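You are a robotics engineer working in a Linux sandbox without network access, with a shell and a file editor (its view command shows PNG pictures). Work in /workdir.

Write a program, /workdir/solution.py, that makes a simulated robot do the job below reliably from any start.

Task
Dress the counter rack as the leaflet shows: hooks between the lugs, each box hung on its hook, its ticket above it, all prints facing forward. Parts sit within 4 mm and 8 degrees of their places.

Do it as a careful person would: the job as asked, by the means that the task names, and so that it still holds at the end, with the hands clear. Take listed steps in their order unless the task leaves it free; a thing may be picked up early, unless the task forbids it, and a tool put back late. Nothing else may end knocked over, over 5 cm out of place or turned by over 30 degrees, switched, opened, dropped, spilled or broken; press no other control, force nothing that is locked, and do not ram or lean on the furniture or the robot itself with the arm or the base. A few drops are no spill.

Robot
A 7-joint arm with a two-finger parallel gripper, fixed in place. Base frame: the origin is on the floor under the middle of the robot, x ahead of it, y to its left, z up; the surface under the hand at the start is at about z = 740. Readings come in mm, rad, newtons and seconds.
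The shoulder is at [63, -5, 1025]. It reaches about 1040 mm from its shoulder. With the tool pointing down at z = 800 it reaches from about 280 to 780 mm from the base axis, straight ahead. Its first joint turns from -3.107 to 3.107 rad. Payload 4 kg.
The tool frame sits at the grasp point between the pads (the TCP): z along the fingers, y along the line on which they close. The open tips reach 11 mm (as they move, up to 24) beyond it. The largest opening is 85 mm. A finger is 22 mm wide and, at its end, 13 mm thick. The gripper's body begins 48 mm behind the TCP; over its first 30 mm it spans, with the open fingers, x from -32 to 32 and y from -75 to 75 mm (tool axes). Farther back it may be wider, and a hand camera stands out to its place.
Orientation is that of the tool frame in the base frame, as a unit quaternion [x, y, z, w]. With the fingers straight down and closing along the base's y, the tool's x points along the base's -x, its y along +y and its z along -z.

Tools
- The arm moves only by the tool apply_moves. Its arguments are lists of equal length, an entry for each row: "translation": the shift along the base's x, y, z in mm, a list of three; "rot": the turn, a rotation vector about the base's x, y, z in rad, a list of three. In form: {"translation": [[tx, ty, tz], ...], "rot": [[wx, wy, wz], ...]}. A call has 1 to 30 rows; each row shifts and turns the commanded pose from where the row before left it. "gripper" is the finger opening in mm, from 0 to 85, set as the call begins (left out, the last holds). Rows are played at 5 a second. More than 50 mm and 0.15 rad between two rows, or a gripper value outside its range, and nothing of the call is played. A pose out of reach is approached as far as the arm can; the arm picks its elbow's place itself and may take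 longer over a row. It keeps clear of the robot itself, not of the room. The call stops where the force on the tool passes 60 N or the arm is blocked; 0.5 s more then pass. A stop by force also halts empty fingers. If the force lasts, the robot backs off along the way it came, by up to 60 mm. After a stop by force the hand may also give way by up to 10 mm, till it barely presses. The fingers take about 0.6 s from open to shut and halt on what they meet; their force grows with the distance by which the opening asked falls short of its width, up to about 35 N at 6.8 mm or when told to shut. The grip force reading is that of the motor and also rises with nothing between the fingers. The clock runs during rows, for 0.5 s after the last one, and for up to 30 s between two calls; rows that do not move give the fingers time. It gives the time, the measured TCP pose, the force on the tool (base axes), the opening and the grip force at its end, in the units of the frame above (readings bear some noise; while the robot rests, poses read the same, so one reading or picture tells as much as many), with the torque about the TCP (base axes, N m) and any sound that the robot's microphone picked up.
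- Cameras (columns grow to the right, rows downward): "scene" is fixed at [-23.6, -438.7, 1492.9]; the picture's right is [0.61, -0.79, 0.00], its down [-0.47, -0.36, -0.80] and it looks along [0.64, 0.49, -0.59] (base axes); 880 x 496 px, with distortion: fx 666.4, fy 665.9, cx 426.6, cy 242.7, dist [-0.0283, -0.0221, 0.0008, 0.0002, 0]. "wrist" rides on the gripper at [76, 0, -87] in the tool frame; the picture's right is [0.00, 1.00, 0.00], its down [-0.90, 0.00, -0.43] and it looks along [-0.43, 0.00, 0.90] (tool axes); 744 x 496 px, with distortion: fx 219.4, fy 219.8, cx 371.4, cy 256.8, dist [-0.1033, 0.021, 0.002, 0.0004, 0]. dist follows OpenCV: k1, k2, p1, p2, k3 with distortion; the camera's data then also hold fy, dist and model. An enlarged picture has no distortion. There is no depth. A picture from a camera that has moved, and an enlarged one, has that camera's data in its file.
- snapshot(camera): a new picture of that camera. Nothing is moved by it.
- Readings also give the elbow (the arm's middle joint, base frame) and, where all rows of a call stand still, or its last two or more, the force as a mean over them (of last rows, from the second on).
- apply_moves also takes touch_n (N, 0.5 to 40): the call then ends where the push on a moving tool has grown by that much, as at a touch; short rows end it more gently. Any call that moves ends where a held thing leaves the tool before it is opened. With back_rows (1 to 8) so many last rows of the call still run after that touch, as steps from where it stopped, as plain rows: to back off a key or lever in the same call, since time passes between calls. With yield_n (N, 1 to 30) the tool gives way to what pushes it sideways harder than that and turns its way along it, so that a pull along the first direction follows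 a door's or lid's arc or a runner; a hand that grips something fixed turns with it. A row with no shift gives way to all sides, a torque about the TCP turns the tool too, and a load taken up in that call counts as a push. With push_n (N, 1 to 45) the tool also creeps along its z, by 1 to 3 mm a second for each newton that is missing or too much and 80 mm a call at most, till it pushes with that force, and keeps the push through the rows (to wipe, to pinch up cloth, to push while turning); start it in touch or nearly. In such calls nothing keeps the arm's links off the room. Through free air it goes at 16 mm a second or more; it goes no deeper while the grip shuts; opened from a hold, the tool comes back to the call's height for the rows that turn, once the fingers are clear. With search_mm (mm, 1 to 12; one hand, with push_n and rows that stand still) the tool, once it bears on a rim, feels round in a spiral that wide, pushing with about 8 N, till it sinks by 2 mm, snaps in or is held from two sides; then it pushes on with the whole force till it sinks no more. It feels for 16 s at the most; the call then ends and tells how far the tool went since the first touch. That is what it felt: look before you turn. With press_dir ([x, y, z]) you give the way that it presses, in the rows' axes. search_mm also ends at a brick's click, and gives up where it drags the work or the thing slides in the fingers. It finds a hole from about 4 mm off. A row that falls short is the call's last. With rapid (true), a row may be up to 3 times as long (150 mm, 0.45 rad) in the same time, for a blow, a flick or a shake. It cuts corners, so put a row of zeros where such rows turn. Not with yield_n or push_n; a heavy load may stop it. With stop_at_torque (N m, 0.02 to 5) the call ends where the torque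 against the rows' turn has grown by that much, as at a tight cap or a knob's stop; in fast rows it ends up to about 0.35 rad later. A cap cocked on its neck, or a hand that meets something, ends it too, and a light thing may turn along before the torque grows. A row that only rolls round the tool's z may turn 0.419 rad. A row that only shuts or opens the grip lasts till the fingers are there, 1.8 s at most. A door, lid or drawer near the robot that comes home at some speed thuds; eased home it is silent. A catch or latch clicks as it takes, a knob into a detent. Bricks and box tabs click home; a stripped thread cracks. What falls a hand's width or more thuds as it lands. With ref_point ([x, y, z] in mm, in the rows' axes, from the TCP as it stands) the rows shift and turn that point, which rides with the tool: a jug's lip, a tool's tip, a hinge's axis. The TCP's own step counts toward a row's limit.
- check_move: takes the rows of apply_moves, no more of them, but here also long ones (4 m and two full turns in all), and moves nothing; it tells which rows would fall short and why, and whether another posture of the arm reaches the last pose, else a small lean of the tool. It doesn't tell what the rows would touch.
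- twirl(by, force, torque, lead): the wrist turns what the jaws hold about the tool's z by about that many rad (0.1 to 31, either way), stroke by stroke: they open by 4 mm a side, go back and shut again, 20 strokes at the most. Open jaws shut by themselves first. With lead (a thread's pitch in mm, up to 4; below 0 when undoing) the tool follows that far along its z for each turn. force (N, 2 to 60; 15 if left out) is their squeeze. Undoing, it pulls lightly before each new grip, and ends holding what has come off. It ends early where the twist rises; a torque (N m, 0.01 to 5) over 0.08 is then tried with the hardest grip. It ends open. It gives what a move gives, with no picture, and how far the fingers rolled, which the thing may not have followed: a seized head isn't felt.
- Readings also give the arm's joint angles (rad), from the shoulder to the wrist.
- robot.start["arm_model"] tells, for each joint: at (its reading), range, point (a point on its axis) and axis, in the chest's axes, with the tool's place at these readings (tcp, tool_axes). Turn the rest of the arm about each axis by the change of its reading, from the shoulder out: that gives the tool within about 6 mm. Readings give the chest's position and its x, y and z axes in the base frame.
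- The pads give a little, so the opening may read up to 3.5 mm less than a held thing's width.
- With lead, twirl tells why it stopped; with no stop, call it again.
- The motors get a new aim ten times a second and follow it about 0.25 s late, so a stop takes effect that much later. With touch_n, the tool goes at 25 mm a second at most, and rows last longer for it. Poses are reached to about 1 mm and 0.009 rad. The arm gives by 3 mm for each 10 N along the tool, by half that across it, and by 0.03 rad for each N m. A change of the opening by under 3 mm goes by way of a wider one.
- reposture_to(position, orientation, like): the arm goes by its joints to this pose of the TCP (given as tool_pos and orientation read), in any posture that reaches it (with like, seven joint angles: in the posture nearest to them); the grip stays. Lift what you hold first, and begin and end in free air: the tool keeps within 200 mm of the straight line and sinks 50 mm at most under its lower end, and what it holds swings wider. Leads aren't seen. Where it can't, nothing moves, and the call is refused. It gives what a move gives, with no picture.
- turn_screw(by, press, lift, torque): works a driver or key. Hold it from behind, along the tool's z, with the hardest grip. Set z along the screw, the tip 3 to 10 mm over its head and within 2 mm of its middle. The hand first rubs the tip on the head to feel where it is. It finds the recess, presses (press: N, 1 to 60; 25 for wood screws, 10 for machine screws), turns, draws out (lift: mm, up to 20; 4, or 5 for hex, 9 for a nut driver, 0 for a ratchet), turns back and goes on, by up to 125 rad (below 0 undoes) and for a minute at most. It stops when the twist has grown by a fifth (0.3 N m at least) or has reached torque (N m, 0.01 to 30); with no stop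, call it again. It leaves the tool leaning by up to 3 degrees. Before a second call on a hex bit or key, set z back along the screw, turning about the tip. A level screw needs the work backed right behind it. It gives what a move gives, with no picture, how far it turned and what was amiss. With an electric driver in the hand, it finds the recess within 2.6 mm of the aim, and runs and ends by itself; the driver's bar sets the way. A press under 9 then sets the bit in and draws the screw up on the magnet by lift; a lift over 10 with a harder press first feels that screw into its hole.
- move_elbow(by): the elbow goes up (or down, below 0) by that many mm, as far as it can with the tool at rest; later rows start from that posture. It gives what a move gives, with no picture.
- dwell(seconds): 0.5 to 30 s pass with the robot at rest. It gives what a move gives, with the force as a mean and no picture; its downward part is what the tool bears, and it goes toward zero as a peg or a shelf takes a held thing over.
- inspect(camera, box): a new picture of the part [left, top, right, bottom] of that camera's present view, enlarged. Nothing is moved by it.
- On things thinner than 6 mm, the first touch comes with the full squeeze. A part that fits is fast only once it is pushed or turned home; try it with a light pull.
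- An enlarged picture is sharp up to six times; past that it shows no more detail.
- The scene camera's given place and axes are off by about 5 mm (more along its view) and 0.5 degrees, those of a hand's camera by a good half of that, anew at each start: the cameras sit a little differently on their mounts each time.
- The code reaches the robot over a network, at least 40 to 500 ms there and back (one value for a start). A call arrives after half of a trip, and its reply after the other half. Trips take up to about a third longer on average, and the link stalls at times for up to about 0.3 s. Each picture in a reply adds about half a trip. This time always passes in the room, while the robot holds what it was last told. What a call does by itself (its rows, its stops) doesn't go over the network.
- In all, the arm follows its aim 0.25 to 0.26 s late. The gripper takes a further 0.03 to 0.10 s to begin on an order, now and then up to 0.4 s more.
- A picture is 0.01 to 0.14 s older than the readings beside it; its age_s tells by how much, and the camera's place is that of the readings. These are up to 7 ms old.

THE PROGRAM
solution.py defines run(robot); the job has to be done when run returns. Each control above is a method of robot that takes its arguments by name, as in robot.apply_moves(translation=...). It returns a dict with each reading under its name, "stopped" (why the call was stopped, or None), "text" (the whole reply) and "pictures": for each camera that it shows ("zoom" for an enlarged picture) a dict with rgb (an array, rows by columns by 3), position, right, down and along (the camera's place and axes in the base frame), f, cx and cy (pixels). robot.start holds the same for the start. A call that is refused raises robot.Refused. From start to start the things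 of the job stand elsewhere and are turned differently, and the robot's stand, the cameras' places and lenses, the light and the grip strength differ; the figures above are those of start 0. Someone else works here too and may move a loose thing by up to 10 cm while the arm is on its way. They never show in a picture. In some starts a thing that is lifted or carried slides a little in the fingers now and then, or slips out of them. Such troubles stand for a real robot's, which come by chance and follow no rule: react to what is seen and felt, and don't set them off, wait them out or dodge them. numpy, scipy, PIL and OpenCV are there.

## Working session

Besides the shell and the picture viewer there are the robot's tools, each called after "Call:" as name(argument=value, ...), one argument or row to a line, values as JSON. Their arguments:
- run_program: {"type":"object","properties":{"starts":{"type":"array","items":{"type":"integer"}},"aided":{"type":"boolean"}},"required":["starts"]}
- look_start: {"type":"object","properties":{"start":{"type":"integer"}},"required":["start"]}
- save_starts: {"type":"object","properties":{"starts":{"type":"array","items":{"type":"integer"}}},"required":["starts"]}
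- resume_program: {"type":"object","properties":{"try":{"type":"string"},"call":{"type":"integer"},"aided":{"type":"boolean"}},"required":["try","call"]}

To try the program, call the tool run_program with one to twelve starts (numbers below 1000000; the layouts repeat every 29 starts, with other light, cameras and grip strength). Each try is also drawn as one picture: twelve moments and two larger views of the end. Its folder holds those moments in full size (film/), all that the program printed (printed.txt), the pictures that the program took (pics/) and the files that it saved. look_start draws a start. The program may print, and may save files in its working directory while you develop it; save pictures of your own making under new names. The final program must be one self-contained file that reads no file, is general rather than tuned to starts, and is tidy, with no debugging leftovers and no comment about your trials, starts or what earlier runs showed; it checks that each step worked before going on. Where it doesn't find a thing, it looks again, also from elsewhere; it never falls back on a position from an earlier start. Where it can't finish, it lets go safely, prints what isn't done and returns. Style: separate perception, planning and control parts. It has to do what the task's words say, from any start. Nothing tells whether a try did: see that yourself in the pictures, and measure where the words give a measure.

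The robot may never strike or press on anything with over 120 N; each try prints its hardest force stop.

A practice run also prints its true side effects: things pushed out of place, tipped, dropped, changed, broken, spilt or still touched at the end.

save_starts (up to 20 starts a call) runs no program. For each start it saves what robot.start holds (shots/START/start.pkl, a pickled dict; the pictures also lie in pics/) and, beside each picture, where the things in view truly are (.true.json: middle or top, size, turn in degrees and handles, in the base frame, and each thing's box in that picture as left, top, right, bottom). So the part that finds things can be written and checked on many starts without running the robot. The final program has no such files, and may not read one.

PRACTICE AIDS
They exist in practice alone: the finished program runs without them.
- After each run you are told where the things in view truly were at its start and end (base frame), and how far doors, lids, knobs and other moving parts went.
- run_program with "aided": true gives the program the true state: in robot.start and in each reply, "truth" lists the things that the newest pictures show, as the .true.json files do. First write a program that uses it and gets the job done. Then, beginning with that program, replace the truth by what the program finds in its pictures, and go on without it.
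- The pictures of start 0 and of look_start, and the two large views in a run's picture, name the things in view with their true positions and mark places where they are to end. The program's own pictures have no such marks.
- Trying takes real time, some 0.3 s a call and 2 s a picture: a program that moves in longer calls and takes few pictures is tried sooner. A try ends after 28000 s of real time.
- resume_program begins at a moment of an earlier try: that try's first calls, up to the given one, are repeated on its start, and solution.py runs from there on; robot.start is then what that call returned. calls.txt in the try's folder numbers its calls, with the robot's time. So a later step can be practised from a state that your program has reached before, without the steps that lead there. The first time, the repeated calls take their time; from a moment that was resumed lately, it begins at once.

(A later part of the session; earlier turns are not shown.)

```bash
cd /workdir && sed -n 1,520p solution.py
```

```text
"""Dress a counter rack: hooks between the lugs, a box on each hook and its ticket above it."""

import contextlib
import copy
import functools
import itertools
from collections import namedtuple

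import cv2
import numpy as np
from scipy.optimize import least_squares
from scipy.spatial.transform import Rotation

# ======================================================================================
# Geometry.  A pose is a 4 x 4 matrix; lengths are in mm, angles in rad.
# ======================================================================================

RIGHT, BACK, UP = np.eye(3)
LEFT, FRONT, DOWN = -np.eye(3)


def pose(position=(0, 0, 0), turn=(0, 0, 0)):
    """The pose with this position and this rotation (a matrix or a rotation vector)."""
    turn = np.asarray(turn, float)
    out = np.eye(4)
    out[:3, :3] = turn if turn.ndim == 2 else cv2.Rodrigues(turn)[0]
    out[:3, 3] = position
    return out


def nudge(six):
    """The pose, or the stack of poses, for rows of a shift and a rotation vector."""
    six = np.array(six, float)
    out = np.tile(np.eye(4), six.shape[:-1] + (1, 1))
    out[..., :3, :3], out[..., :3, 3] = Rotation.from_rotvec(six[..., 3:6]).as_matrix(), six[..., :3]
    return out


def inverse(p):
    return np.linalg.inv(p)


def apply(p, points):
    """Points moved by a pose, or by each of a stack of poses."""
    points = np.asarray(points, float)
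    if p.ndim == 2:
        return points @ p[:3, :3].T + p[:3, 3]
    return points @ np.swapaxes(p[..., :3, :3], -1, -2) + p[..., None, :3, 3]


def shifted(p, by):
    return pose(by) @ p


def turn_between(a, b):
    """The rotation vector, in base axes, that turns pose a into pose b."""
    return Rotation.from_matrix(b[:3, :3] @ a[:3, :3].T).as_rotvec()


def apart(a, b):
    """Distance and angle between two poses."""
    return np.linalg.norm(a[:3, 3] - b[:3, 3]), np.linalg.norm(turn_between(a, b))


def between(poses, step=15.0):
    """Poses along the straight lines through these poses, about one step apart."""
    out = [poses[0]]
    for a, b in zip(poses, poses[1:]):
        shift, turn = b[:3, 3] - a[:3, 3], turn_between(a, b)
        count = 1 + int(max(np.linalg.norm(shift), 200 * np.linalg.norm(turn)) / step)
        out += [pose(a[:3, 3] + s * shift, pose(turn=s * turn)[:3, :3] @ a[:3, :3])
                for s in np.arange(1, count + 1) / count]
    return np.array(out)


def bearing(vector):
    return np.arctan2(vector[1], vector[0])


def wrap(angle):
    return (angle + np.pi) % (2 * np.pi) - np.pi


def unit(v):
    return v / (np.linalg.norm(v, axis=-1, keepdims=True) + 1e-12)


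def ramp(x, zero, one):
    return np.clip((x - zero) / (one - zero), 0, 1)


def grid(*axes):
    return np.array(list(itertools.product(*axes)), float)


class Block:
    """A cuboid, given by two corners in a frame."""

    SIGNS = grid((-1, 1), (-1, 1), (-1, 1))

    def __init__(self, low, high, frame=None):
        low, high = np.minimum(low, high), np.maximum(low, high)
        self.frame = pose((low + high) / 2) if frame is None else frame @ pose((low + high) / 2)
        self.half = (high - low) / 2

    def moved(self, by, grow=0.0):
        return Block(-self.half - grow, self.half + grow, by @ self.frame)

    def corners(self):
        return apply(self.frame, self.SIGNS * self.half)

    def entry(self, eye, ways, grow=0.0):
        """At what multiple of each way, from the eye, the block is entered; infinite where it is missed."""
        eye, ways = (eye - self.frame[:3, 3]) @ self.frame[:3, :3], ways @ self.frame[:3, :3]
        ways = np.where(np.abs(ways) < 1e-9, 1e-9, ways)
        a, b = (-self.half - grow - eye) / ways, (self.half + grow - eye) / ways
        enter, leave = np.minimum(a, b).max(axis=-1), np.maximum(a, b).min(axis=-1)
        return np.where((enter < leave) & (enter > 0), enter, np.inf)

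    def hides(self, eye, points):
        return self.entry(eye, points - eye, grow=-0.15) < 1


def placed(blocks, place, grow=0.0):
    return [block.moved(place, grow) for block in blocks]


def corners_of(blocks):
    return np.vstack([block.corners() for block in blocks])


def clearance(blocks, poses, obstacles, far=60.0):
    """For each of the poses, how far the blocks, moved by it, stay from the obstacles (at most `far`).
    The distance is the widest gap along any separating axis: never too large, below zero in overlap."""
    out = np.full(len(poses), far)
    if not obstacles or not len(poses):
        return out
    frames = poses[:, None] @ np.array([b.frame for b in blocks])
    halves = np.array([b.half for b in blocks])
    backs, reaches = inverse(np.array([o.frame for o in obstacles])), np.array([o.half for o in obstacles])
    centre = frames[..., :3, 3].mean(axis=0)
    spread = np.linalg.norm(frames[..., :3, 3] - centre, axis=-1).max(axis=0) + np.linalg.norm(halves, axis=1)
    o, b = np.nonzero((np.abs(apply(backs, centre)) - reaches[:, None]).max(axis=-1) - spread < far)
    local = backs[o, :3] @ frames[:, b]
    extents = np.einsum("pnij,nj->pni", np.abs(local[..., :3]), halves[b])
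    p, near = np.nonzero(np.all(np.abs(local[..., 3]) - extents < reaches[o] + far, axis=-1))
    turn, middle, o, b = local[p, near, :, :3], local[p, near, :, 3], o[near], b[near]
    own, fixed = np.swapaxes(turn, 1, 2), np.broadcast_to(np.eye(3), turn.shape)
    crossed = np.cross(own[:, :, None], fixed[:, None]).reshape(-1, 9, 3)
    axes = np.concatenate([fixed, own, unit(crossed)], axis=1)
    gaps = (np.abs(axes @ middle[..., None]) - np.abs(axes) @ reaches[o, :, None]
            - np.abs(axes @ turn) @ halves[b, :, None])[..., 0]
    np.minimum.at(out, p, np.where(np.abs(axes).sum(axis=2) > 0.5, gaps, -np.inf).max(axis=1, initial=-np.inf))
    return out


# ======================================================================================
# The things.  In each one's frame x points to the right, y to the back and z up.
# ======================================================================================

TABLE_Z = 740.0
ORDER = ("red", "green", "blue")            # the leaflet's order, from left to right
MOST_OFF, MOST_TURNED = {"hook": 4.0, "box": 3.2, "ticket": 3.2}, np.radians(8)
PAD_SINKS = 0.35
PAINTS = ORDER + ("yellow", "wood", "white", "dark", "corner")

# Rack: origin on the table, under the middle of the bar.
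BASE_TOP, BAR_TOP, LUG_TOP, PITCH = 8.2, 185.5, 191.0, 90.0
LABEL = (-100.15, 100.15, -83.1, -52.8)
FREE_TABLE = (-440, 365, -290, 270)         # the part of the table around the rack: x from, to, y from, to
# Hook: origin in the middle of the head's underside, where it rests on a bar.
HEAD_WIDTH, HEAD_DEPTH, HEAD_TOP, PLATE, HOOK_HANGS = 26.0, 14.8, 17.0, 34.0, 56.0
PRONG_Z, PRONG_BEND, PRONG_TIP, PRONG_RADIUS = -27.0, -59.0, np.array([0.0, -68.0, -22.6]), 2.0
HOOK_DIP = 0.048                            # a box tips its hook forward by this much
# Box: origin in the middle of its top face, under the tab.
BOX_SIZES = {"red": (54.0, 18.0, 88.0), "green": (50.0, 22.0, 80.0), "blue": (52.0, 22.0, 62.0)}
TAB_TOP, HOLE_MIDDLE, HANGS_BELOW, HANGS_AHEAD = 26.0, 11.5, 17.0, 36.5
TAB_LEVEL = BAR_TOP + PRONG_Z - HANGS_BELOW + TAB_TOP - 2       # the height of a hanging box's top edge
# Ticket: origin in the middle of the card's lower edge, above the tongue.
CARD_WIDTH, CARD_DEPTH, CARD_TOP, TONGUE_WIDTH, TONGUE, TICKET_STANDS = 54.0, 2.6, 36.0, 16.0, 14.0, 19.0
SLOT_PLAY = 0.085                           # a ticket leans this far either way in a slot without jamming

# A flat polygon on a thing.  It may have a paint (rectangles only) and its rim may show as edges.
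Face = namedtuple("Face", "normal corners paint rimmed", defaults=(None, True))


def level(x0, x1, y0, y1, z, *look):
    return Face(UP, [(x0, y0, z), (x1, y0, z), (x1, y1, z), (x0, y1, z)], *look)


def upright(normal, x0, x1, y, z0, z1, *look):
    return Face(normal, [(x0, y, z0), (x1, y, z0), (x1, y, z1), (x0, y, z1)], *look)


def faces_of(block, paint=None, **others):
    """A block's six faces, in one paint but for the sides that are named."""
    faces, names = [], ("left", "right", "front", "back", "bottom", "top")
    for name, (axis, sign) in zip(names, itertools.product(range(3), (-1, 1))):
        corners = block.corners()[Block.SIGNS[:, axis] == sign][[0, 1, 3, 2]]
        faces.append(Face(sign * block.frame[:3, axis], corners, others.get(name, paint)))
    return faces


class Shape:
    """What a thing looks like (points on its edges and on its paint) and what it fills (blocks)."""

    def __init__(self, faces, blocks, rods=(), spacing=1.5):
        self.blocks, self.middle = blocks, blocks[0].frame[:3, 3]
        lines, dabs = {}, []
        for face in faces:
            corners = np.array(face.corners, float)
            for a, b in zip(corners, np.roll(corners, -1, axis=0)) if face.rimmed else ():
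                lines.setdefault((*sorted([tuple(a.round(2)), tuple(b.round(2))]), 0), []).append(face.normal)
            if face.paint:
                sides = corners[[1, 3]] - corners[0]
                lengths = np.linalg.norm(sides, axis=1)
                counts = np.clip(np.rint(lengths / (5 * spacing)), 1, 8).astype(int)
                for point in corners[0] + grid(*[(np.arange(n) + 0.5) / n for n in counts]) @ sides:
                    dabs.append([*point, *face.normal, PAINTS.index(face.paint), lengths.prod() / counts.prod()])
        lines.update({(tuple(a), tuple(b), side * radius): [np.zeros(3)] for a, b, radius in rods for side in (-1, 1)})
        marks = []
        for (a, b, radius), normals in lines.items():
            way, length = unit(np.subtract(b, a)), np.linalg.norm(np.subtract(b, a))
            margin = min(1.0, length / 4)
            for along in np.linspace(margin, length - margin, int(np.clip(length / spacing, 2, 24))):
                marks.append([*(a + along * way), *way, *normals[0], *normals[-1], radius])
        self.marks, self.dabs = np.array(marks), np.array(dabs).reshape(-1, 8)

    def pinched(self, tool, width):
        """The shape as it shows between the pads of a tool at this pose: they sink in a little."""
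        points = apply(inverse(tool), self.marks[:, :3])
        under = (np.abs(points[:, 0]) < 11) & (points[:, 2] < tip_reach(width))
        points[under, 1] = np.clip(points[under, 1], PAD_SINKS - width / 2, width / 2 - PAD_SINKS)
        shape = copy.copy(self)
        shape.marks = np.hstack([apply(tool, points), self.marks[:, 3:]])
        return shape

    def _unhidden(self, eye, points):
        return ~np.any([block.hides(eye, points) for block in self.blocks], axis=0)

    def edges_seen(self, eye, stride=1):
        """Points on the edges that show from the eye (in the shape's frame), and the edges' directions."""
        points, ways, first, second, radius = np.split(self.marks[::stride], (3, 6, 9, 12), axis=1)
        toward = unit(eye - points)
        across = np.cross(ways, toward)
        facing = np.maximum((first * toward).sum(axis=1), (second * toward).sum(axis=1))
        seen = ((facing > 0.06) | (radius[:, 0] != 0)) & (np.linalg.norm(across, axis=1) > 0.25)
        points = points + radius * unit(across)
        seen &= self._unhidden(eye, points + np.abs(radius) * toward * 2)
        return points[seen], ways[seen]

    def paint_seen(self, eye):
        """Points on the paint that shows from the eye, their paints and the areas that they show."""
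        points, normals, paints, areas = np.split(self.dabs, (3, 6, 7), axis=1)
        facing = (normals * unit(eye - points)).sum(axis=1)
        seen = (facing > 0.15) & self._unhidden(eye, points)
        return points[seen], paints[seen, 0].astype(int), (areas[:, 0] * facing)[seen]


def rack_shape():
    base = Block((-154.5, -89.7, 0), (154.5, 44.7, BASE_TOP))
    bar = Block((-135, -3, BAR_TOP - 20), (135, 3, BAR_TOP))
    posts = [Block((x - 7.7, -7.7, BASE_TOP), (x + 7.7, 7.7, LUG_TOP - 0.3)) for x in (-143, 143)]
    lugs = [Block((x + 15 * s, -3, BAR_TOP), (x + 20 * s, 3, LUG_TOP)) for x in (-PITCH, 0, PITCH) for s in (-1, 1)]
    plate = [level(-154.5, 154.5, -89.7, 44.7, BASE_TOP), level(*LABEL, BASE_TOP, "yellow"),
             level(-100, 100, -48, -18, BASE_TOP, "dark", False)]
    plate += [level(106 * s, 150 * s, -85, -50, BASE_TOP, "dark", False) for s in (-1, 1)]
    frame = faces_of(bar)[2:] + [face for post in posts for face in faces_of(post)]
    frame += [level(x + 16 * s, x + 20 * s, -3, 3, LUG_TOP) for x in (-PITCH, 0, PITCH) for s in (-1, 1)]
    return Shape(plate + frame, [base, bar] + posts + lugs)


def hook_shape():
    w, d = HEAD_WIDTH / 2, HEAD_DEPTH / 2
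    head = Block((-w, -d, 0), (w, d, HEAD_TOP))
    plates = [Block((-w, -d, -PLATE), (w, 4 - d, 0)), Block((-w, d - 4, -18), (w, d, 0))]
    faces = faces_of(head, "white", top=None, bottom=None) + [level(-9.55, 9.55, -2.2, 2.2, HEAD_TOP)]
    faces += [level(-w, w, 3 * s, d * s, HEAD_TOP, "white", False) for s in (-1, 1)]
    faces += [face for plate in plates for face in faces_of(plate, "white")[:5]]
    bend = (0, PRONG_BEND, PRONG_Z)
    prong = Block((-1.4, PRONG_TIP[1] - 2, PRONG_Z - 1.4), (1.4, -d, PRONG_Z + 1.4))
    rods = [((0, -d - 2, PRONG_Z), bend), (bend, PRONG_TIP), (PRONG_TIP + LEFT, PRONG_TIP + RIGHT)]
    return Shape(faces, [head] + plates + [prong], [(*ends, PRONG_RADIUS) for ends in rods])


def box_shape(colour):
    width, depth, height = BOX_SIZES[colour]
    w, d, t = width / 2, depth / 2, 1.2
    body = Block((-w, -d, -height), (w, d, 0))
    rim = [(-18, 0), (18, 0), (18, 15), (14, TAB_TOP), (-14, TAB_TOP), (-18, 15)]
    hole = [(-7.5, 6), (7.5, 6), (7.5, 15), (0, 19.3), (-7.5, 15)]
    faces = faces_of(body, colour, front=None, back="white") + [level(-14, 14, -t, t, TAB_TOP)]
    faces.append(upright(FRONT, -w, w, -d, -0.4 * height, 0, colour, False))
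    for normal in (FRONT, BACK):
        faces += [Face(normal, [(x, t * normal[1], z) for x, z in line]) for line in (rim, hole)]
        faces += [upright(normal, 9 * s, 17 * s, t * normal[1], 0, 20, "white", False) for s in (-1, 1)]
    tab = [Block((-18, -t, 0), (18, t, 6)), Block((-14, -t, 19.3), (14, t, TAB_TOP))]
    tab += [Block((7.5 * s, -t, 6), (17 * s, t, 19)) for s in (-1, 1)]
    return Shape(faces, [body] + tab, spacing=2.0)


def ticket_shape(colour):
    w, d = CARD_WIDTH / 2, CARD_DEPTH / 2
    card = Block((-w, -d, 0), (w, d, CARD_TOP))
    tongue = Block((-TONGUE_WIDTH / 2, -d, -TONGUE), (TONGUE_WIDTH / 2, d, 0))
    faces = faces_of(card, colour, front=None) + faces_of(tongue, colour)[:5]
    faces += [upright(FRONT, -w, w, -d, 22, CARD_TOP, colour), upright(FRONT, -21, 21, -d, 3, 19, "yellow", False)]
    return Shape(faces, [card, tongue], spacing=1.5)


def holder_shape(*blocks):
    return Shape([face for block in blocks for face in faces_of(block, "wood")], list(blocks), spacing=4.0)


def resting(shape, down=DOWN, lift=0.0):
    """The shape's pose with this direction of it pointing down and its middle over the origin."""
    turn = Rotation.align_vectors([DOWN], [down])[0].as_matrix()
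    middle = turn @ shape.middle
    return pose((-middle[0], -middle[1], lift - (corners_of(shape.blocks) @ turn[2]).min()), turn)


class Thing:
    """Something on the table.  Its paint gives it away; `laid_out` is its rest at the start, `fallen` are the
    rests in which it may lie, `on_edge` those in which it may have landed by chance or lean on something,
    and `halfway` those in which it may be set down to be gripped anew."""

    def __init__(self, kind, shape, paint, name=None, lift=0.0, fallen=(), halfway=(), on_edge=()):
        self.kind, self.shape, self.paint, self.name = kind, shape, paint, name or kind
        self.laid_out = [resting(shape, lift=lift)]
        self.fallen, self.halfway, self.on_edge = ([resting(shape, down) for down in downs]
                                                   for downs in (fallen, halfway, on_edge))
        self.place = self.last_seen = self.seat = None
        self.done, self.tries = False, 0

    def blocks(self):
        return [] if self.place is None else placed(self.shape.blocks, self.place)

    def middle(self):
        return apply(self.place, self.shape.middle)

    def topples(self, place):
        """Whether it falls over when it is let go at this place on the table."""
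        return {"hook": place[2, 2] > 0.9, "box": False, "ticket": abs(place[2, 1]) < 0.45}[self.kind]

    def lose(self):
        self.place, self.last_seen, self.done = None, self.last_seen if self.place is None else self.place, False


def a_hook(name):
    steady = (BACK, (1, -0.1, 0), (-1, -0.1, 0), (0, -0.1, -1), UP)
    fallen = steady + ((0, 0.82, -0.57), (0, -0.52, 0.85))
    return Thing("hook", HOOK, "corner", name, HOOK_HANGS - PLATE, fallen, steady)


def a_box(colour):
    steady = (BACK, FRONT, LEFT, RIGHT, DOWN)
    return Thing("box", box_shape(colour), colour, f"{colour} box", 0.0, steady, steady)


def a_ticket(colour):
    flat, edges = [BACK, FRONT], [DOWN, UP, LEFT, RIGHT]
    leaning_back = [edge + 0.4 * BACK for edge in edges]
    return Thing("ticket", ticket_shape(colour), colour, f"{colour} ticket", TICKET_STANDS - TONGUE,
                 flat, flat + leaning_back, edges)


def holders():
    rail = holder_shape(Block((-80, -50.3, 0), (80, 24.7, 10)), Block((-80, -3, 10), (80, 3, HOOK_HANGS)))
    slab = holder_shape(Block((-35, -55, 0), (35, 55, 18)))
    return [Thing("holder", rail, "wood", "hook holder"), Thing("holder", slab, "wood", "ticket holder")]


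RACK, HOOK = rack_shape(), hook_shape()


def tip_reach(gap):
    """How far the finger tips reach beyond the TCP at this opening."""
    return 24.0 - 13.0 * (max(gap - 7, 0) / 78.0) ** 2.2


def finger_blocks(gap, link):
    """In the tool frame: the two finger tips, the two fingers, and their links, which are of this size."""
    g, tip = gap / 2, tip_reach(gap)
    parts = [(11, 0, 13, tip - 14, tip), (11, 0, 19, tip - 39, tip - 14), link]
    return [Block((-x, s * max(g + y0, 0), z0), (x, s * (g + y1), z1)) for x, y0, y1, z0, z1 in parts for s in (-1, 1)]


def hand_outline(gap):
    """The parts of the hand that stand in its camera's view."""
    return finger_blocks(gap + 0.6, (19.5, 1, 33, -75, tip_reach(gap) - 43)) + [Block((-26, -40, -90), (26, 40, -60))]


@functools.lru_cache(maxsize=None)
def hand_blocks(gap):
    """The room that the hand takes: fingers and links, the body, the camera, and what lies behind."""
    wide = max(gap / 2 + 33, 64)
    return finger_blocks(gap, (19.5, -3, 33, -48, tip_reach(gap) - 39)) + [
        Block((-32, -wide, -90), (32, wide, -48)), Block((40, -23, -125), (100, 23, -76)),
        Block((-46, -46, -360), (46, 46, -90)), Block((40, -48, -185), (85, 48, -125)),
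        Block((-60, -16, -145), (-38, 16, -90))]


# ======================================================================================
# Perception: pictures, and how well a shape at a place agrees with them
# ======================================================================================

DIRECTIONS, LEVELS = 8, 60       # the edge directions told apart, and the steps to which maps are kept
HUES = {"red": (2, 9, 0.42), "green": (134, 30, 0.22), "blue": (220, 18, 0.36),     # hue, its leeway,
        "yellow": (50, 9, 0.5), "wood": (27, 9, 0.26)}                              # least saturation


def sample(image, pixels):
    """Bilinear look-up of an image at an array of pixels."""
    flat = pixels.reshape(-1, 2).astype(np.float32)
    rows = np.zeros((-(-len(flat) // 1024) * 1024, 2), np.float32)
    rows[:len(flat)] = flat
    out = cv2.remap(image, rows.reshape(-1, 1024, 2), None, cv2.INTER_LINEAR, borderMode=cv2.BORDER_REPLICATE)
    return out.reshape(len(rows), -1)[:len(flat)].reshape(pixels.shape[:-1] + image.shape[2:])


def blur(image, sigma):
    return cv2.GaussianBlur(image, (0, 0), sigma)


def plain_grey(rgb):
    """The usual colour of a picture's dull, fairly bright parts: the table's, where that fills the view."""
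    pixels = rgb[::4, ::4].reshape(-1, 3).astype(float)
    top = pixels.max(axis=1)
    dull = pixels[(np.ptp(pixels, axis=1) < 0.3 * top) & (top < 215)]
    return np.median(dull[dull.sum(axis=1) >= np.percentile(dull.sum(axis=1), 35)], axis=0)


class View:
    """A picture with its camera.  `given` is the camera's reported pose and `pose` the corrected one;
    `hand` lists the blocks of the robot's hand that stood in the view; `grey` is the table's colour."""

    def __init__(self, picture, correction=np.eye(4), grey=None):
        self.rgb = np.ascontiguousarray(picture["rgb"])
        axes = np.column_stack([picture["right"], picture["down"], picture["along"]])
        self.given = pose(picture["position"], Rotation.from_matrix(axes).as_matrix())
        self.pose = self.given @ correction
        self.focal = np.array([picture["f"], picture.get("fy", picture["f"])], float)
        self.centre = np.array([picture["cx"], picture["cy"]], float)
        self.lens = np.array(picture.get("dist", np.zeros(5)), float)
        self.size = np.array(self.rgb.shape[1::-1])
        self.grey = plain_grey(self.rgb) if grey is None else grey
        self.tool, self.hand = None, []
        self._kept = {}

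    @property
    def eye(self):
        return self.pose[:3, 3]

    def _keep(self, key, make):
        if key not in self._kept:
            self._kept[key] = make()
        return self._kept[key]

    def pixels(self, local):
        """Where points, given in the camera's frame, lie in the picture."""
        x, y = (np.clip(local[..., i] / np.maximum(local[..., 2], 1e-3), -2.6, 2.6) for i in (0, 1))
        if self.lens.any():
            k1, k2, p1, p2, k3 = self.lens
            rr = np.minimum(x * x + y * y, 6.0 if k2 > 0 else 1.5)
            gain = 1 + rr * (k1 + rr * (k2 + rr * k3))
            x, y = (x * gain + 2 * p1 * x * y + p2 * (rr + 2 * x * x),
                    y * gain + p1 * (rr + 2 * y * y) + 2 * p2 * x * y)
        return np.stack([x, y], axis=-1) * self.focal + self.centre

    def project(self, points):
        return self.pixels(apply(inverse(self.pose), points))

    def scale(self, point):
        """Pixels to the mm at this point."""
        return self.focal[0] / max((point - self.eye) @ self.pose[:3, 2], 50.0)

    def sees(self, points, blockers=(), margin=4):
        pixels = self.project(points)
        seen = np.all((pixels > margin) & (pixels < self.size - 1 - margin), axis=-1)
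        seen &= (points - self.eye) @ self.pose[:3, 2] > 20
        for block in [*self.hand, *blockers]:
            seen &= ~block.hides(self.eye, points)
        return seen

    def depths(self, blockers):
        """For every fourth pixel, the depth at which the hand or one of these blocks ends the view."""
        def rays():
            pixels = 4 * grid(range(self.size[1] // 4 + 1), range(self.size[0] // 4 + 1))[:, None, ::-1] + 1.5
            matrix = np.array([[self.focal[0], 0, self.centre[0]], [0, self.focal[1], self.centre[1]], [0, 0, 1]])
            flat = cv2.undistortPoints(np.ascontiguousarray(pixels), matrix, self.lens).reshape(-1, 2)
            return np.column_stack([flat, np.ones(len(flat))]).reshape(-1, self.size[0] // 4 + 1, 3)
        ways = self._keep("rays", rays)
        depths = np.full(ways.shape[:2], np.inf, np.float32)
        for block in placed([*self.hand, *blockers], inverse(self.pose)):
            pixels = np.clip(self.pixels(block.corners()) / 4, -9, 999)
            (x0, y0), (x1, y1) = np.maximum(pixels.min(axis=0) - 3, 0), np.maximum(pixels.max(axis=0) + 4, 0)
            part = np.s_[int(y0):int(y1), int(x0):int(x1)]
            depths[part] = np.minimum(depths[part], block.entry(np.zeros(3), ways[part]))
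        return depths

    def blurred(self, sigma):
        return blur(self.rgb.astype(np.float32), max(sigma, 0.7))

    def _paints(self):
        hue, saturation, value = cv2.split(cv2.cvtColor(self.blurred(0.7) / np.float32(self.grey), cv2.COLOR_RGB2HSV))
        maps = {name: ramp(np.abs((hue - middle + 180) % 360 - 180), leeway + 6, leeway)
                * ramp(saturation, least - 0.1, least + 0.1) * ramp(value, 0.15, 0.3)
                for name, (middle, leeway, least) in HUES.items()}
        maps["white"] = ramp(saturation, 0.3, 0.14) * ramp(value, 0.3, 0.7) * (0.6 + 0.4 * ramp(value, 1.05, 1.3))
        maps["dark"] = ramp(value, 0.8, 0.65) * ramp(saturation, 0.5, 0.3)
        return np.float16([maps[name] for name in PAINTS[:-1]])

    def _edges(self, sigma):
        image = np.log(self.blurred(sigma) + 15)
        gx, gy = (cv2.Sobel(image, -1, dx, 1 - dx) * np.float32(np.hypot(sigma, 0.8) * 0.31) for dx in (1, 0))
        xx, xy, yy = ((a * b).mean(axis=2) for a, b in ((gx, gx), (gx, gy), (gy, gy)))
        for angle in (np.arange(DIRECTIONS) * 2 * np.pi / DIRECTIONS).astype(np.float32):
            across = np.sqrt(np.maximum(2 * (np.cos(angle) * (yy - xx) - 2 * np.sin(angle) * xy) - xx - yy, 0))
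            yield ramp(across, 0.02, 1.02) / (ramp(across, 0.02, 1.02) + 0.06)
```

```bash
cd /workdir && sed -n 520,1010p solution.py
```

```text
    def layers(self, radius):
        """Maps that are high within about this many pixels of an edge in each direction, and of each paint."""
        step = round(np.log2(max(radius, 1.0)) * 2)
        radius = 2 ** (step / 2)
        shrink = max(1.0, radius / 2)

        def small(image):
            return cv2.resize(image, None, fx=1 / shrink, fy=1 / shrink, interpolation=cv2.INTER_AREA)

        def make():
            disc = cv2.getStructuringElement(cv2.MORPH_ELLIPSE, (2 * int(0.6 * radius) + 1,) * 2)
            edges = np.array([blur(small(cv2.dilate(e, disc)), 0.6 * radius / shrink)
                              for e in self._edges(max(0.7, radius / 6))])
            clutter = blur(edges.mean(axis=0), 2 * radius / shrink)
            paints = [blur(small(p), 0.7 * radius / shrink) for p in np.float32(self._keep("paints", self._paints))]
            corners = np.minimum(edges, np.roll(edges, DIRECTIONS // 2, axis=0)).max(axis=0)
            paints.append(2.5 * corners * paints[PAINTS.index("white")])
            values = np.concatenate([1.6 * (edges - 0.6 * clutter), 1.5 * np.array(paints) - 0.5])
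            return np.clip(np.rint(values * LEVELS), -127, 127).astype(np.int8)
        return self._keep(("layers", step), make), shrink


class Sight:
    """A view made ready for scoring things near a point, to within a leeway in mm.  Blockers hide what lies
    behind them; the parts of the picture that show `taken` blocks count for nothing else."""

    def __init__(self, view, point, leeway, blockers=(), taken=()):
        self.view, self.back, self.stride = view, inverse(view.pose), int(1 + leeway)
        self.layers, self.shrink = view.layers(leeway * view.scale(point))
        self.depths = view.depths(blockers)
        if taken:
            self.depths[np.isfinite(view.depths(taken))] = 0

    def look_up(self, local, layers):
        """The layers' values at points in the camera's frame; which are in the picture, and which in sight."""
        pixels = self.view.pixels(local) + 0.5
        inside = np.all((pixels > 2) & (pixels < self.view.size - 2 - self.shrink), axis=-1) & (local[..., 2] > 20)
        pixels[~inside] = 0
        (x, y), (column, row) = (np.moveaxis((pixels / k).astype(int), -1, 0) for k in (self.shrink, 4))
        values = self.layers[layers, y, x] / np.float32(LEVELS)
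        return values, inside, inside & (local[..., 2] < self.depths[row, column] + 4)

    def tally(self, shape, places):
        """Sums of agreement, of weight seen and of weight hidden, for places turned much like the first."""
        locally = self.back @ places
        eye = inverse(locally[0])[:3, 3]
        marks, ways = shape.edges_seen(eye, self.stride)
        dabs, paints, areas = shape.paint_seen(eye)
        along = self.view.pixels(apply(locally[0], marks + ways)) - self.view.pixels(apply(locally[0], marks))
        directions = np.rint(bearing(along.T) / np.pi * DIRECTIONS).astype(int) % DIRECTIONS
        weights = np.r_[np.full(len(marks), 0.6 / max(len(marks), 1)), 0.4 * areas / max(areas.sum(), 1)]
        values, inside, seen = self.look_up(apply(locally, np.vstack([marks, dabs])),
                                            np.r_[directions, DIRECTIONS + paints])
        return (values * seen) @ weights, seen @ weights, (inside & ~seen) @ weights


def scores(shape, sights, places, doubt=0.0):
    """How well the shape, at each of these places, agrees with the sights: about 0.2 by chance, 1 at best.
    With doubt, that share of what is hidden counts against the place."""
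    total, seen, hidden = np.sum([sight.tally(shape, places) for sight in sights], axis=0)
    return total / (seen + doubt * hidden + 0.12)


class Guess:
    """A place that is in doubt by sigma, along and about the axes of a frame."""

    def __init__(self, place, frame, sigma):
        self.place, self.frame, self.sigma = place, frame, np.array(sigma, float)
        self._in_frame = inverse(frame) @ place

    def at(self, x):
        return self.frame @ nudge(x) @ self._in_frame


def climb(shape, sights, guess, x=np.zeros(6), spread=1.0, rounds=5, count=250, doubt=0.0):
    """Search near the guess, from its offset x on, for the offset that scores best.  Gives it and its score."""
    dice = np.random.default_rng(0)
    for shrink in spread * 0.6 ** np.arange(rounds):
        trials = x + np.vstack([np.zeros(6), dice.normal(size=(count, 6))]) * guess.sigma * shrink
        score = scores(shape, sights, guess.at(trials), doubt)
        best = np.argmax(score - 0.004 * ((trials / guess.sigma) ** 2).sum(axis=1))
        x = trials[best]
    return x, score[best]


def edge_rows(view, shape, model, x, sigma, reach, blockers):
    """For the shape's visible edge points: the contrast peaks across each (their offsets in steps and
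    their worth), and the steps by which one sigma of each unknown moves the point."""
    locally = model(x, view)
    points, ways = shape.edges_seen(inverse(locally)[:3, 3])
    seen = view.sees(apply(view.pose @ locally, points), blockers)
    if not seen.any():
        return None
    points, ways = points[seen], ways[seen]
    pixels = view.pixels(apply(locally, points))
    along = unit(view.pixels(apply(locally, points + 0.5 * ways)) - pixels)
    normal = along[:, ::-1] * (1, -1)
    step = max(0.5, reach * view.focal[0] / np.median(apply(locally, points)[:, 2]) / 16)
    slope = np.column_stack([((view.pixels(apply(model(x + probe, view), points)) - pixels) * normal).sum(axis=1)
                             for probe in np.diag(sigma * 0.01)]) * 100 / step
    line = pixels[:, None] + np.arange(-18, 19)[None, :, None] * step * normal[:, None]
    side = along[:, None] * max(1.5, step)
    colour = sample(view.blurred(0.8 * step), np.array([line - side, line, line + side])).mean(axis=0)
    contrast = (np.linalg.norm(colour[:, 2:] - colour[:, :-2], axis=2)
                / np.sqrt(colour[:, 1:-1].mean(axis=2) / 100 + 0.25) / min(1.0, step))
    middle, left, right = contrast[:, 1:-1], contrast[:, :-2], contrast[:, 2:]
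    peak = (middle >= left) & (middle > right)
    offsets = np.arange(-16, 17) + peak * 0.5 * (right - left) / np.maximum(2 * middle - left - right, 1e-6)
    return offsets, peak * middle / (middle + 25), slope


def fit_edges(views, shape, model, sigma, x, reaches=(2.0, 1.2), blockers=()):
    """Refine the unknowns x, each expected within its sigma of 0, so that the shape's edges lie on those
    in the views.  model(x, view) gives the shape's pose in the camera's frame; reaches are the half widths,
    in mm, of the strips searched beside the edges.  Gives x and the share of edge points that were found."""
    sigma, support = np.asarray(sigma, float), 0.0
    for reach in reaches:
        rows = [r for r in (edge_rows(v, shape, model, x, sigma, reach, blockers) for v in views) if r]
        if sum(len(r[0]) for r in rows) < 12:
            return x, 0.0
        offsets, worths, slope = map(np.vstack, zip(*rows))
        step, index = np.zeros(len(x)), np.arange(len(slope))
        for width in (5, 4, 3, 2.5, 2, 2, 2):
            near = worths * np.exp(-0.5 * np.minimum(((offsets - (slope @ step)[:, None]) / width) ** 2, 60))
            best = near.argmax(axis=1)
            weight = near[index, best] * min(1.0, 60 / len(slope)) / width
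            step = np.linalg.solve(slope.T @ (slope * weight[:, None]) + np.eye(len(x)),
                                   slope.T @ (weight * offsets[index, best]) - x / sigma)
        x, support = x + step * sigma, np.mean(near[index, best] > 0.15)
    return x, support


class Fit(namedtuple("Fit", "place score support")):
    """A place with its score and the share of the shape's edges that were found there."""

    @property
    def worth(self):
        return self.score + self.support

    @property
    def sure(self):
        return self.worth > 1.15


def refine(shape, views, guess, blockers=(), leeways=(2.5, 1.0)):
    """The shape's place near a guess, to a fraction of a mm.  Coarse searches, fine ones and the guess itself
    each give a start; the one whose edges then fit best is taken."""
    starts, sights, fits = [np.zeros(6)], [], []
    for stage, leeway in enumerate(leeways):
        sights = [Sight(view, guess.frame[:3, 3], leeway, blockers) for view in views]
        starts = [climb(shape, sights, guess, x, spread=0.4 ** stage, count=400)[0] for x in starts] + [np.zeros(6)]
    for x in starts:
        x, support = fit_edges(views, shape, lambda x, view: inverse(view.pose) @ guess.at(x), guess.sigma, x,
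                               blockers=blockers)
        fit = Fit(guess.at(x), scores(shape, sights, guess.at(x)[None])[0], support)
        fits.append((fit.worth - 0.01 * ((x / guess.sigma) ** 2).sum(), fit))
    return max(fits, key=lambda item: item[0])[1]


# ======================================================================================
# Perception: finding things on the table, and the hand camera's true place
# ======================================================================================

def about(place, shape, slide, sink, lean, turn):
    """A guess that may be off sideways, in height, in lean and about the vertical."""
    return Guess(place, pose(apply(place, shape.middle)), (slide, slide, sink, lean, lean, turn))


def pad_frame(tool, width):
    """The frame between the pads in which a held thing may slide: x from pad to pad, z as near upright as can be."""
    across = tool[:3, 1]
    back = unit(np.cross(UP, across))
    return pose(apply(tool, (0, 0, tip_reach(width) - 8)), np.column_stack([across, back, np.cross(across, back)]))


def between_pads(hand, grip):
    """A thing's pose in the tool frame once the pads, closing as in this grip, have squared and centred it."""
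    closing = np.round(grip[:3, 1])
    axis, pivot = hand[:3, :3] @ closing, apply(hand, grip[:3, 3] * (1, 1 - abs(closing[1]), 1))
    return pose(pivot * (1, 0, 1), np.cross(axis, BACK)) @ pose(-pivot) @ hand


def showing(views, point, margin=10):
    return [view for view in views if view.sees(np.array([point]), margin=margin)[0]]


def hinted_patches(sights, paint, points, height, step):
    """Patches of a grid of points near which, at this height above them, some sight shows the paint."""
    hinted = np.zeros(points.shape[:2], np.uint8)
    for sight in sights:
        values, _, seen = sight.look_up(apply(sight.back, points + height * UP), DIRECTIONS + PAINTS.index(paint))
        hinted |= seen & (values > 0.0)
    disc = cv2.getStructuringElement(cv2.MORPH_ELLIPSE, (3 if paint == "corner" else 11,) * 2)
    points = points[cv2.dilate(hinted, disc) > 0]
    cells = (points[:, :2] // (24 * step)) @ (1000, 1)
    return [points[cells == cell] for cell in np.unique(cells)]


def ground(frame, area, step, blocks):
    """A grid of points in an area (x from, to, y from, to) of a level frame, or on top of the low blocks there."""
    xs, ys = np.arange(area[0], area[1] + 1, step), np.arange(area[2], area[3] + 1, step)
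    points = apply(frame, grid(xs, ys, [0]))
    for block in blocks:
        top = block.corners()[:, 2].max()
        if 0 < top - frame[2, 3] < 20:
            over = np.all(np.abs(apply(inverse(block.frame), points)[:, :2]) < block.half[:2], axis=1)
            points[over, 2] = top
    return points.reshape(len(xs), len(ys), 3)


def distinct(fits, shape, count):
    """The best few of these fits, without those that are much like a better one."""
    kept, corners = [], corners_of(shape.blocks)
    for fit in sorted(fits, key=lambda fit: -fit.score):
        if all(np.abs(apply(fit.place, corners) - apply(other.place, corners)).max() > 12 for other in kept):
            kept.append(fit)
        if len(kept) == count:
            break
    return kept


def search(thing, rests, views, points, others=(), taken=(), step=5.0):
    """The likeliest places, best first, of a thing in one of these rests over a grid of points.
    `others` are the blocks of all known things, and `taken` those of the ones that bear nothing."""
    shape, loose, fits = thing.shape, rests is not thing.laid_out, []
    floor = points[..., 2].min()
    centres = [view.eye + view.pose[:3, 2] * (view.eye[2] - floor) / max(-view.pose[2, 2], 0.5) for view in views]
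    sights = [Sight(view, centre, step, others, taken) for view, centre in zip(views, centres)]
    turns = np.linspace(0, 2 * np.pi, 24 if np.ptp(corners_of(shape.blocks)) < 150 else 48, endpoint=False)
    for rest in rests:
        height = apply(rest, shape.middle)[2]
        for patch in hinted_patches(sights, thing.paint, points, height, step):
            near = [sight for sight in sights if sight.view.sees(patch[::7] + height * UP).any()]
            places = nudge(np.hstack([patch, 0 * patch]))
            for turn in turns if near else ():
                turned = places @ pose(turn=turn * UP) @ rest
                score = scores(shape, near, turned, doubt=0.3)
                fits += [Fit(turned[i], score[i], 0) for i in np.argsort(-score)[:3]]
    for count, leeway in ((40 if loose else 12, 0.6 * step), (10 if loose else 4, 0.3 * step)):
        sights, rough, fits = [Sight(v, c, leeway, others, taken) for v, c in zip(views, centres)], fits, []
        for fit in distinct(rough, shape, count):
            sink, lean = (2 * leeway, 0.06 * leeway) if loose else (0.3, 0.015)
            guess = about(fit.place, shape, leeway, sink, lean, 0.04 * leeway)
            near = [sight for sight in sights if showing([sight.view], guess.frame[:3, 3], -30)]
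            if near:
                x, score = climb(shape, near, guess, count=200, doubt=0.3)
                sunk = floor - apply(guess.at(x), shape.blocks[0].corners())[:, 2].min()
                if sunk < 5 and clearance(shape.blocks[:1], guess.at(x)[None], others)[0] > -4:
                    fits.append(Fit(guess.at(x), score, 0))
    return distinct(fits, shape, 4)


def print_ahead(box, place, views, blockers=()):
    """Above 0 if a box at this place has its print on the right side, below 0 if not, by 1 for each view that
    shows it plainly.  The printed side has the box's colour in its upper half, and the other side is white."""
    (w, d, h), votes = box.shape.blocks[0].half, []
    for view, side in itertools.product(views, (-1, 1)):
        points = apply(place, grid(np.linspace(-0.8, 0.8, 12) * w, [side * d], np.linspace(-1.0, -0.3, 10) * h))
        middle = points.mean(axis=0)
        facing = side * place[:3, 1] @ unit(view.eye - middle)
        plain = ramp(facing, 0.1, 0.22) * ramp(facing * h * view.scale(middle), 4, 10)
        points = points[view.sees(points, blockers)]
        if plain > 0 and len(points) > 50:
            colours = sample(view.blurred(0.7), view.project(points)) / view.grey
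            tints = 1.5 * (colours[:, ORDER.index(box.paint)] - colours.mean(axis=1)) / (colours.max(axis=1) + 0.01)
            votes.append(-side * plain * np.clip((tints.mean() / HUES[box.paint][2] - 0.3) / 0.15, -1, 1))
    return sum(votes)


def levelled(place, shape, blocks):
    """The place set flat on the table, or on the low block under it, if it is nearly so."""
    middle, axis = apply(place, shape.middle), place[:3, np.abs(place[2, :3]).argmax()]
    turn = np.cross(axis, np.sign(axis[2]) * UP)
    flat = pose(middle, turn) @ pose(-middle) @ place
    floor = ground(pose([*middle[:2], TABLE_Z]), (0, 0, 0, 0), 1.0, blocks)[0, 0, 2]
    sunk = floor - apply(flat, corners_of(shape.blocks))[:, 2].min()
    return shifted(flat, sunk * UP) if abs(sunk) < 2.0 and np.linalg.norm(turn) < 0.07 else place


def calibrate(views, rack, blockers):
    """The rack's place and the correction to the hand camera's pose that agree with views of the rack
    from several sides, and the share of the rack's edges that is then found."""
    def model(x, view):
        return inverse(view.given @ nudge(x)) @ rack @ nudge([*x[6:9], 0, 0, x[9]])

    sigma = np.array([3, 3, 3, 0.006, 0.006, 0.006, 20, 20, 0.3, 0.06])
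    corners, seen = corners_of(RACK.blocks), []
    for view in views:
        fit = refine(RACK, [view], about(rack, RACK, 12, 3, 0.006, 0.03), blockers, leeways=(10, 4, 1.5))
        seen.append(view.project(apply(fit.place, corners)))

    def misses(x):
        pixels = [view.pixels(apply(model(x, view), corners)) for view in views]
        return np.r_[0.3 * np.subtract(pixels, seen).ravel(), x / sigma]

    x = least_squares(misses, np.zeros(10), x_scale=sigma, loss="soft_l1").x
    x, support = fit_edges(views, RACK, model, sigma, x, (2.0, 1.5, 1.2), blockers)
    return rack @ nudge([*x[6:9], 0, 0, x[9]]), nudge(x), support


# ======================================================================================
# What is known of the table, and where the parts belong
# ======================================================================================

class Scene:
    """`rack` is the rack's place; `table` is where it first stood, and the rest of the room is known from there."""

    def __init__(self):
        self.rack = self.table = None
        self.hooks = [a_hook(f"{side} hook") for side in ("left", "middle", "right")]
        self.boxes, self.tickets = [a_box(colour) for colour in ORDER], [a_ticket(colour) for colour in ORDER]
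        self.holders = holders()
        self.parts = self.hooks + self.boxes + self.tickets
        self.things = self.boxes + self.holders + self.tickets + self.hooks
        for index, part in enumerate(self.parts):
            part.seat = index % 3

    def move_rack(self, place):
        """Note a new place of the rack; what is on it goes with it."""
        for part in self.parts:
            if part.done:
                part.place = place @ inverse(self.rack) @ part.place
        self.rack = place

    def blocks(self, *but):
        """The blocks of the rack and of all known things but these."""
        rack = [] if self.rack is None else placed(RACK.blocks, self.rack)
        return rack + [block for thing in self.things if thing not in but for block in thing.blocks()]

    def taken(self, *but):
        """The blocks of the known parts but these."""
        return [block for part in self.parts if part not in but for block in part.blocks()]

    def obstacles(self, *but, table=True):
        """Those blocks, and the table with what else stands on and around it: the leaflet, the things at
        its left end, the next table and the wall."""
        if self.rack is None:
            return [Block((-2000, -2000, 0), (2000, 2000, TABLE_Z + 270))]
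        left, right, front, back = FREE_TABLE
        room = [Block((-1500, front - 100, -200), (1500, back + 100, 0)),
                Block((-1200, 0, 0), (-125, 200, 285), pose((0, 58, 0), (-0.3, 0, 0))),
                Block((-1200, front, 0), (left - 10, back, 150)), Block((right + 20, front, 0), (1200, back, 40)),
                Block((-1500, back, 0), (1500, back + 100, 1200))]
        return self.blocks(*but) + placed(room if table else room[1:], self.rack if self.table is None else self.table)

    def seat(self, index):
        return self.rack @ pose(((index - 1) * PITCH, 0, BAR_TOP))

    def goal(self, part):
        """Where the leaflet has this part."""
        below = PRONG_Z - HANGS_BELOW - HOOK_DIP * HANGS_AHEAD
        offset = {"hook": (0, 0, 0), "box": (0, -HANGS_AHEAD, below), "ticket": (0, 0, HEAD_TOP)}[part.kind]
        return self.seat(part.seat) @ pose(offset)

    def lost_at_rack(self, part):
        """Whether a part was last seen so near its place that it may have fallen into it, or onto its box."""
        return part in self.parts and part.last_seen is not None and apart(part.last_seen, self.goal(part))[0] < 150

    def bare(self, hook):
        """Whether neither a box nor a ticket is on this hook, be it well or badly."""
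        return all(part.place is None or apart(part.place, self.goal(part))[0] > 40
                   for part in (self.boxes[hook.seat], self.tickets[hook.seat]))

    def dipped(self, hook):
        """Where a hook on the bar is once its box has tipped it forward."""
        along = (inverse(self.goal(hook)) @ hook.place)[0, 3]
        return self.goal(hook) @ pose((along, -0.7, 0.15), HOOK_DIP * RIGHT)

    def way_in(self, part):
        """The places through which a part passes onto the rack."""
        if part.kind == "hook":
            return [self.goal(part) @ pose(height * UP) for height in (PLATE + 10, PLATE / 2, 0)]
        hook = self.hooks[part.seat].place if self.hooks[part.seat].done else self.seat(part.seat)
        if part.kind == "ticket":
            return [hook @ pose((0, 0, HEAD_TOP + height)) for height in (TONGUE + 10, 0)]
        slips_back = 2.1
        prong = [PRONG_TIP + 15 * FRONT, PRONG_TIP, (0, PRONG_BEND + 2, PRONG_Z),
                 (0, -HANGS_AHEAD - slips_back, PRONG_Z)]
        places = [pose(apply(hook, point) + HOLE_MIDDLE * DOWN, self.rack[:3, :3]) for point in prong]
        return places + [shifted(places[-1], (HANGS_BELOW - HOLE_MIDDLE) * DOWN)]

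    def way_out(self, part):
        """The places through which a part came to where it is; it leaves through them backwards."""
        if part.kind == "box" and self.hooks[part.seat].done and apart(part.place, self.goal(part))[0] < 35:
            way = [pose(place[:3, 3], part.place[:3, :3]) for place in self.way_in(part)[:3]]
            return way + [shifted(part.place, 5 * UP), part.place]
        hung = part.kind != "box" and part.place[2, 2] > 0.9
        lift = 15 if not hung else PLATE + 10 if part.kind == "hook" else TONGUE + 10
        return [shifted(part.place, lift * UP), part.place]

    def misfit(self, part):
        """How far a part is from its place, as a share of what is allowed.  A ticket's place goes with its hook."""
        corners, goal = corners_of(part.shape.blocks), self.goal(part)
        middle, turned = (corners.min(axis=0) + corners.max(axis=0)) / 2, apart(part.place, goal)[1]
        if part.kind == "ticket" and self.hooks[part.seat].done:
            goal = self.way_in(part)[-1]
        off = np.linalg.norm(apply(part.place, middle) - apply(goal, middle))
        return max(off / MOST_OFF[part.kind], turned / MOST_TURNED)


# ======================================================================================
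# Planning: the arm's postures
# ======================================================================================

def tool_turn(heading, tilt):
    """The tool's rotation with the fingers leaning by tilt toward heading, the camera on that side."""
    c, s, ct, st = np.cos(heading), np.sin(heading), np.cos(tilt), np.sin(tilt)
    x, z = np.array([c * ct, s * ct, st]), np.array([c * st, s * st, -ct])
    return np.column_stack([x, np.cross(z, x), z])


class Kinematics:
    """The arm as a shoulder, an elbow and a wrist, with its lengths taken from the robot's own model.
    The third joint swivels the elbow; for a given swivel the other joints follow in closed form."""

    SWIVELS = np.array([0.0, 0.35, -0.35, 0.7, -0.7, 1.1, -1.1])
    SENSES = np.array([UP, BACK, DOWN, BACK, DOWN, BACK, DOWN])
    MAST = np.array([-115.0, 162.0])        # seen from the shoulder

    def __init__(self, start):
        model = start["arm_model"]
        chest = pose(start["chest position"], np.array(start["chest axes"]).T)
        self.low, self.high = np.array(model["range"]).T
        points = apply(chest, np.vstack([model["point"], model["tcp"]]))
        self.shoulder = np.array([*points[0, :2], points[1, 2]])
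        turns = self._turns(np.array(model["at"]))
        upper, fore = (points[3] - self.shoulder) @ turns[2], (points[5] - points[3]) @ turns[3]
        aside = (points[2] - self.shoulder) @ turns[1][:, 1]
        self.upper, self.fore = upper[2], fore[2]
        self.offsets = aside, (points[5] - points[2]) @ turns[3][:, 1]
        self.hand = (points[7] - points[5]) @ turns[6][:, 2]

    def _turns(self, joints):
        turns = [Rotation.from_rotvec(joints[..., i, None] * self.SENSES[i]).as_matrix() for i in range(7)]
        return list(itertools.accumulate(turns, np.matmul))

    def _wrist(self, swivel, bend):
        """The wrist's place, seen from the shoulder with the first two joints at zero."""
        out, (a, b) = self.fore * np.sin(bend), self.offsets
        return np.stack([out * np.cos(swivel) + b * np.sin(swivel), a + b * np.cos(swivel) - out * np.sin(swivel),
                         self.upper + self.fore * np.cos(bend)], axis=-1)

    def tools(self, joints):
        """The tool's poses for rows of joint angles."""
        turns, out = self._turns(joints), np.tile(np.eye(4), (len(joints), 1, 1))
        wrist = self.shoulder + (turns[1] @ self._wrist(joints[:, 2], joints[:, 3])[..., None])[..., 0]
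        out[:, :3, :3], out[:, :3, 3] = turns[6] * (-1, -1, 1), wrist + self.hand * turns[6][..., 2]
        return out

    def joints(self, tools, swivel):
        """Joint angles for these poses of the tool; the elbow is straight where one is out of reach."""
        wrist, (a, b) = tools[:, :3, 3] - self.hand * tools[:, :3, 2] - self.shoulder, self.offsets
        rest = (wrist ** 2).sum(axis=1) - self.upper ** 2 - self.fore ** 2 - a * a - b * b - 2 * a * b * np.cos(swivel)
        along, across = 2 * self.fore * self.upper, -2 * self.fore * a * np.sin(swivel)
        bend = np.arctan2(across, along) + np.arccos(np.clip(rest / np.hypot(along, across), -1, 1))
        x, y, z = self._wrist(swivel, bend).T
        out = np.sqrt(np.maximum(wrist[:, 0] ** 2 + wrist[:, 1] ** 2 - y * y, 1.0))
        joints = np.zeros((len(tools), 7))
        joints[:, :4] = np.column_stack([bearing(wrist.T) - np.arctan2(y, out),
                                         np.arctan2(out, wrist[:, 2]) - np.arctan2(x, z), 0 * x + swivel, bend])
        m = np.swapaxes(self._turns(joints)[3], 1, 2) @ tools[:, :3, :3] * (-1, -1, 1)
        side = np.where(m[:, 0, 2] < 0, -1, 1)
        joints[:, 4] = -np.arctan2(side * m[:, 1, 2], side * m[:, 0, 2])
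        joints[:, 5] = side * np.arccos(np.clip(m[:, 2, 2], -1, 1))
        joints[:, 6] = -np.arctan2(side * m[:, 2, 1], -side * m[:, 2, 0])
        return wrap(joints)

    def mast_room(self, joints):
        """How far the upper arm and the forearm stay from the robot's own camera mast, seen from above."""
        turn = self._turns(joints)[1]
        elbow = turn[:, :2] @ (0, self.offsets[0], self.upper)
        wrist = (turn @ self._wrist(joints[:, 2], joints[:, 3])[..., None])[:, :2, 0]
        points = np.concatenate([np.linspace(0 * elbow, elbow, 9), np.linspace(elbow, wrist, 9)])
        return np.linalg.norm(points - self.MAST, axis=-1).min(axis=0)

    def strain(self, joints, slack=0.0):
        """How awkward postures are: near a joint's end or the mast, stretched, with a straight wrist
        or the elbow aside.  Infinite where they come too close, less the slack."""
        room, mast_room = np.minimum(joints - self.low, self.high - joints), self.mast_room(joints)
        strain = (0.5 * joints[:, 2] ** 2 + 8 * (np.maximum(0, 0.4 - room) ** 2).sum(axis=1)
                  + 8 * np.maximum(0, 0.35 - np.abs(joints[:, 5])) ** 2 + 3 * np.maximum(0, 0.75 - joints[:, 3]) ** 2
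                  + 0.002 * np.maximum(0, 140 - mast_room) ** 2)
        to_spare = np.min([room.min(axis=1) - 0.08, joints[:, 3] - 0.3, (mast_room - 110) / 100], axis=0)
        return np.where(to_spare + slack < 0, np.inf, strain)

    def posture(self, tools, slack=0.0):
        """The strain of the easiest way to follow these poses, and its joint angles at each of them."""
        tools, count = np.array(tools), len(self.SWIVELS)
        joints = self.joints(np.tile(tools, (count, 1, 1)), np.repeat(self.SWIVELS, len(tools)))
        strain = self.strain(joints, slack).reshape(count, -1).max(axis=1)
```

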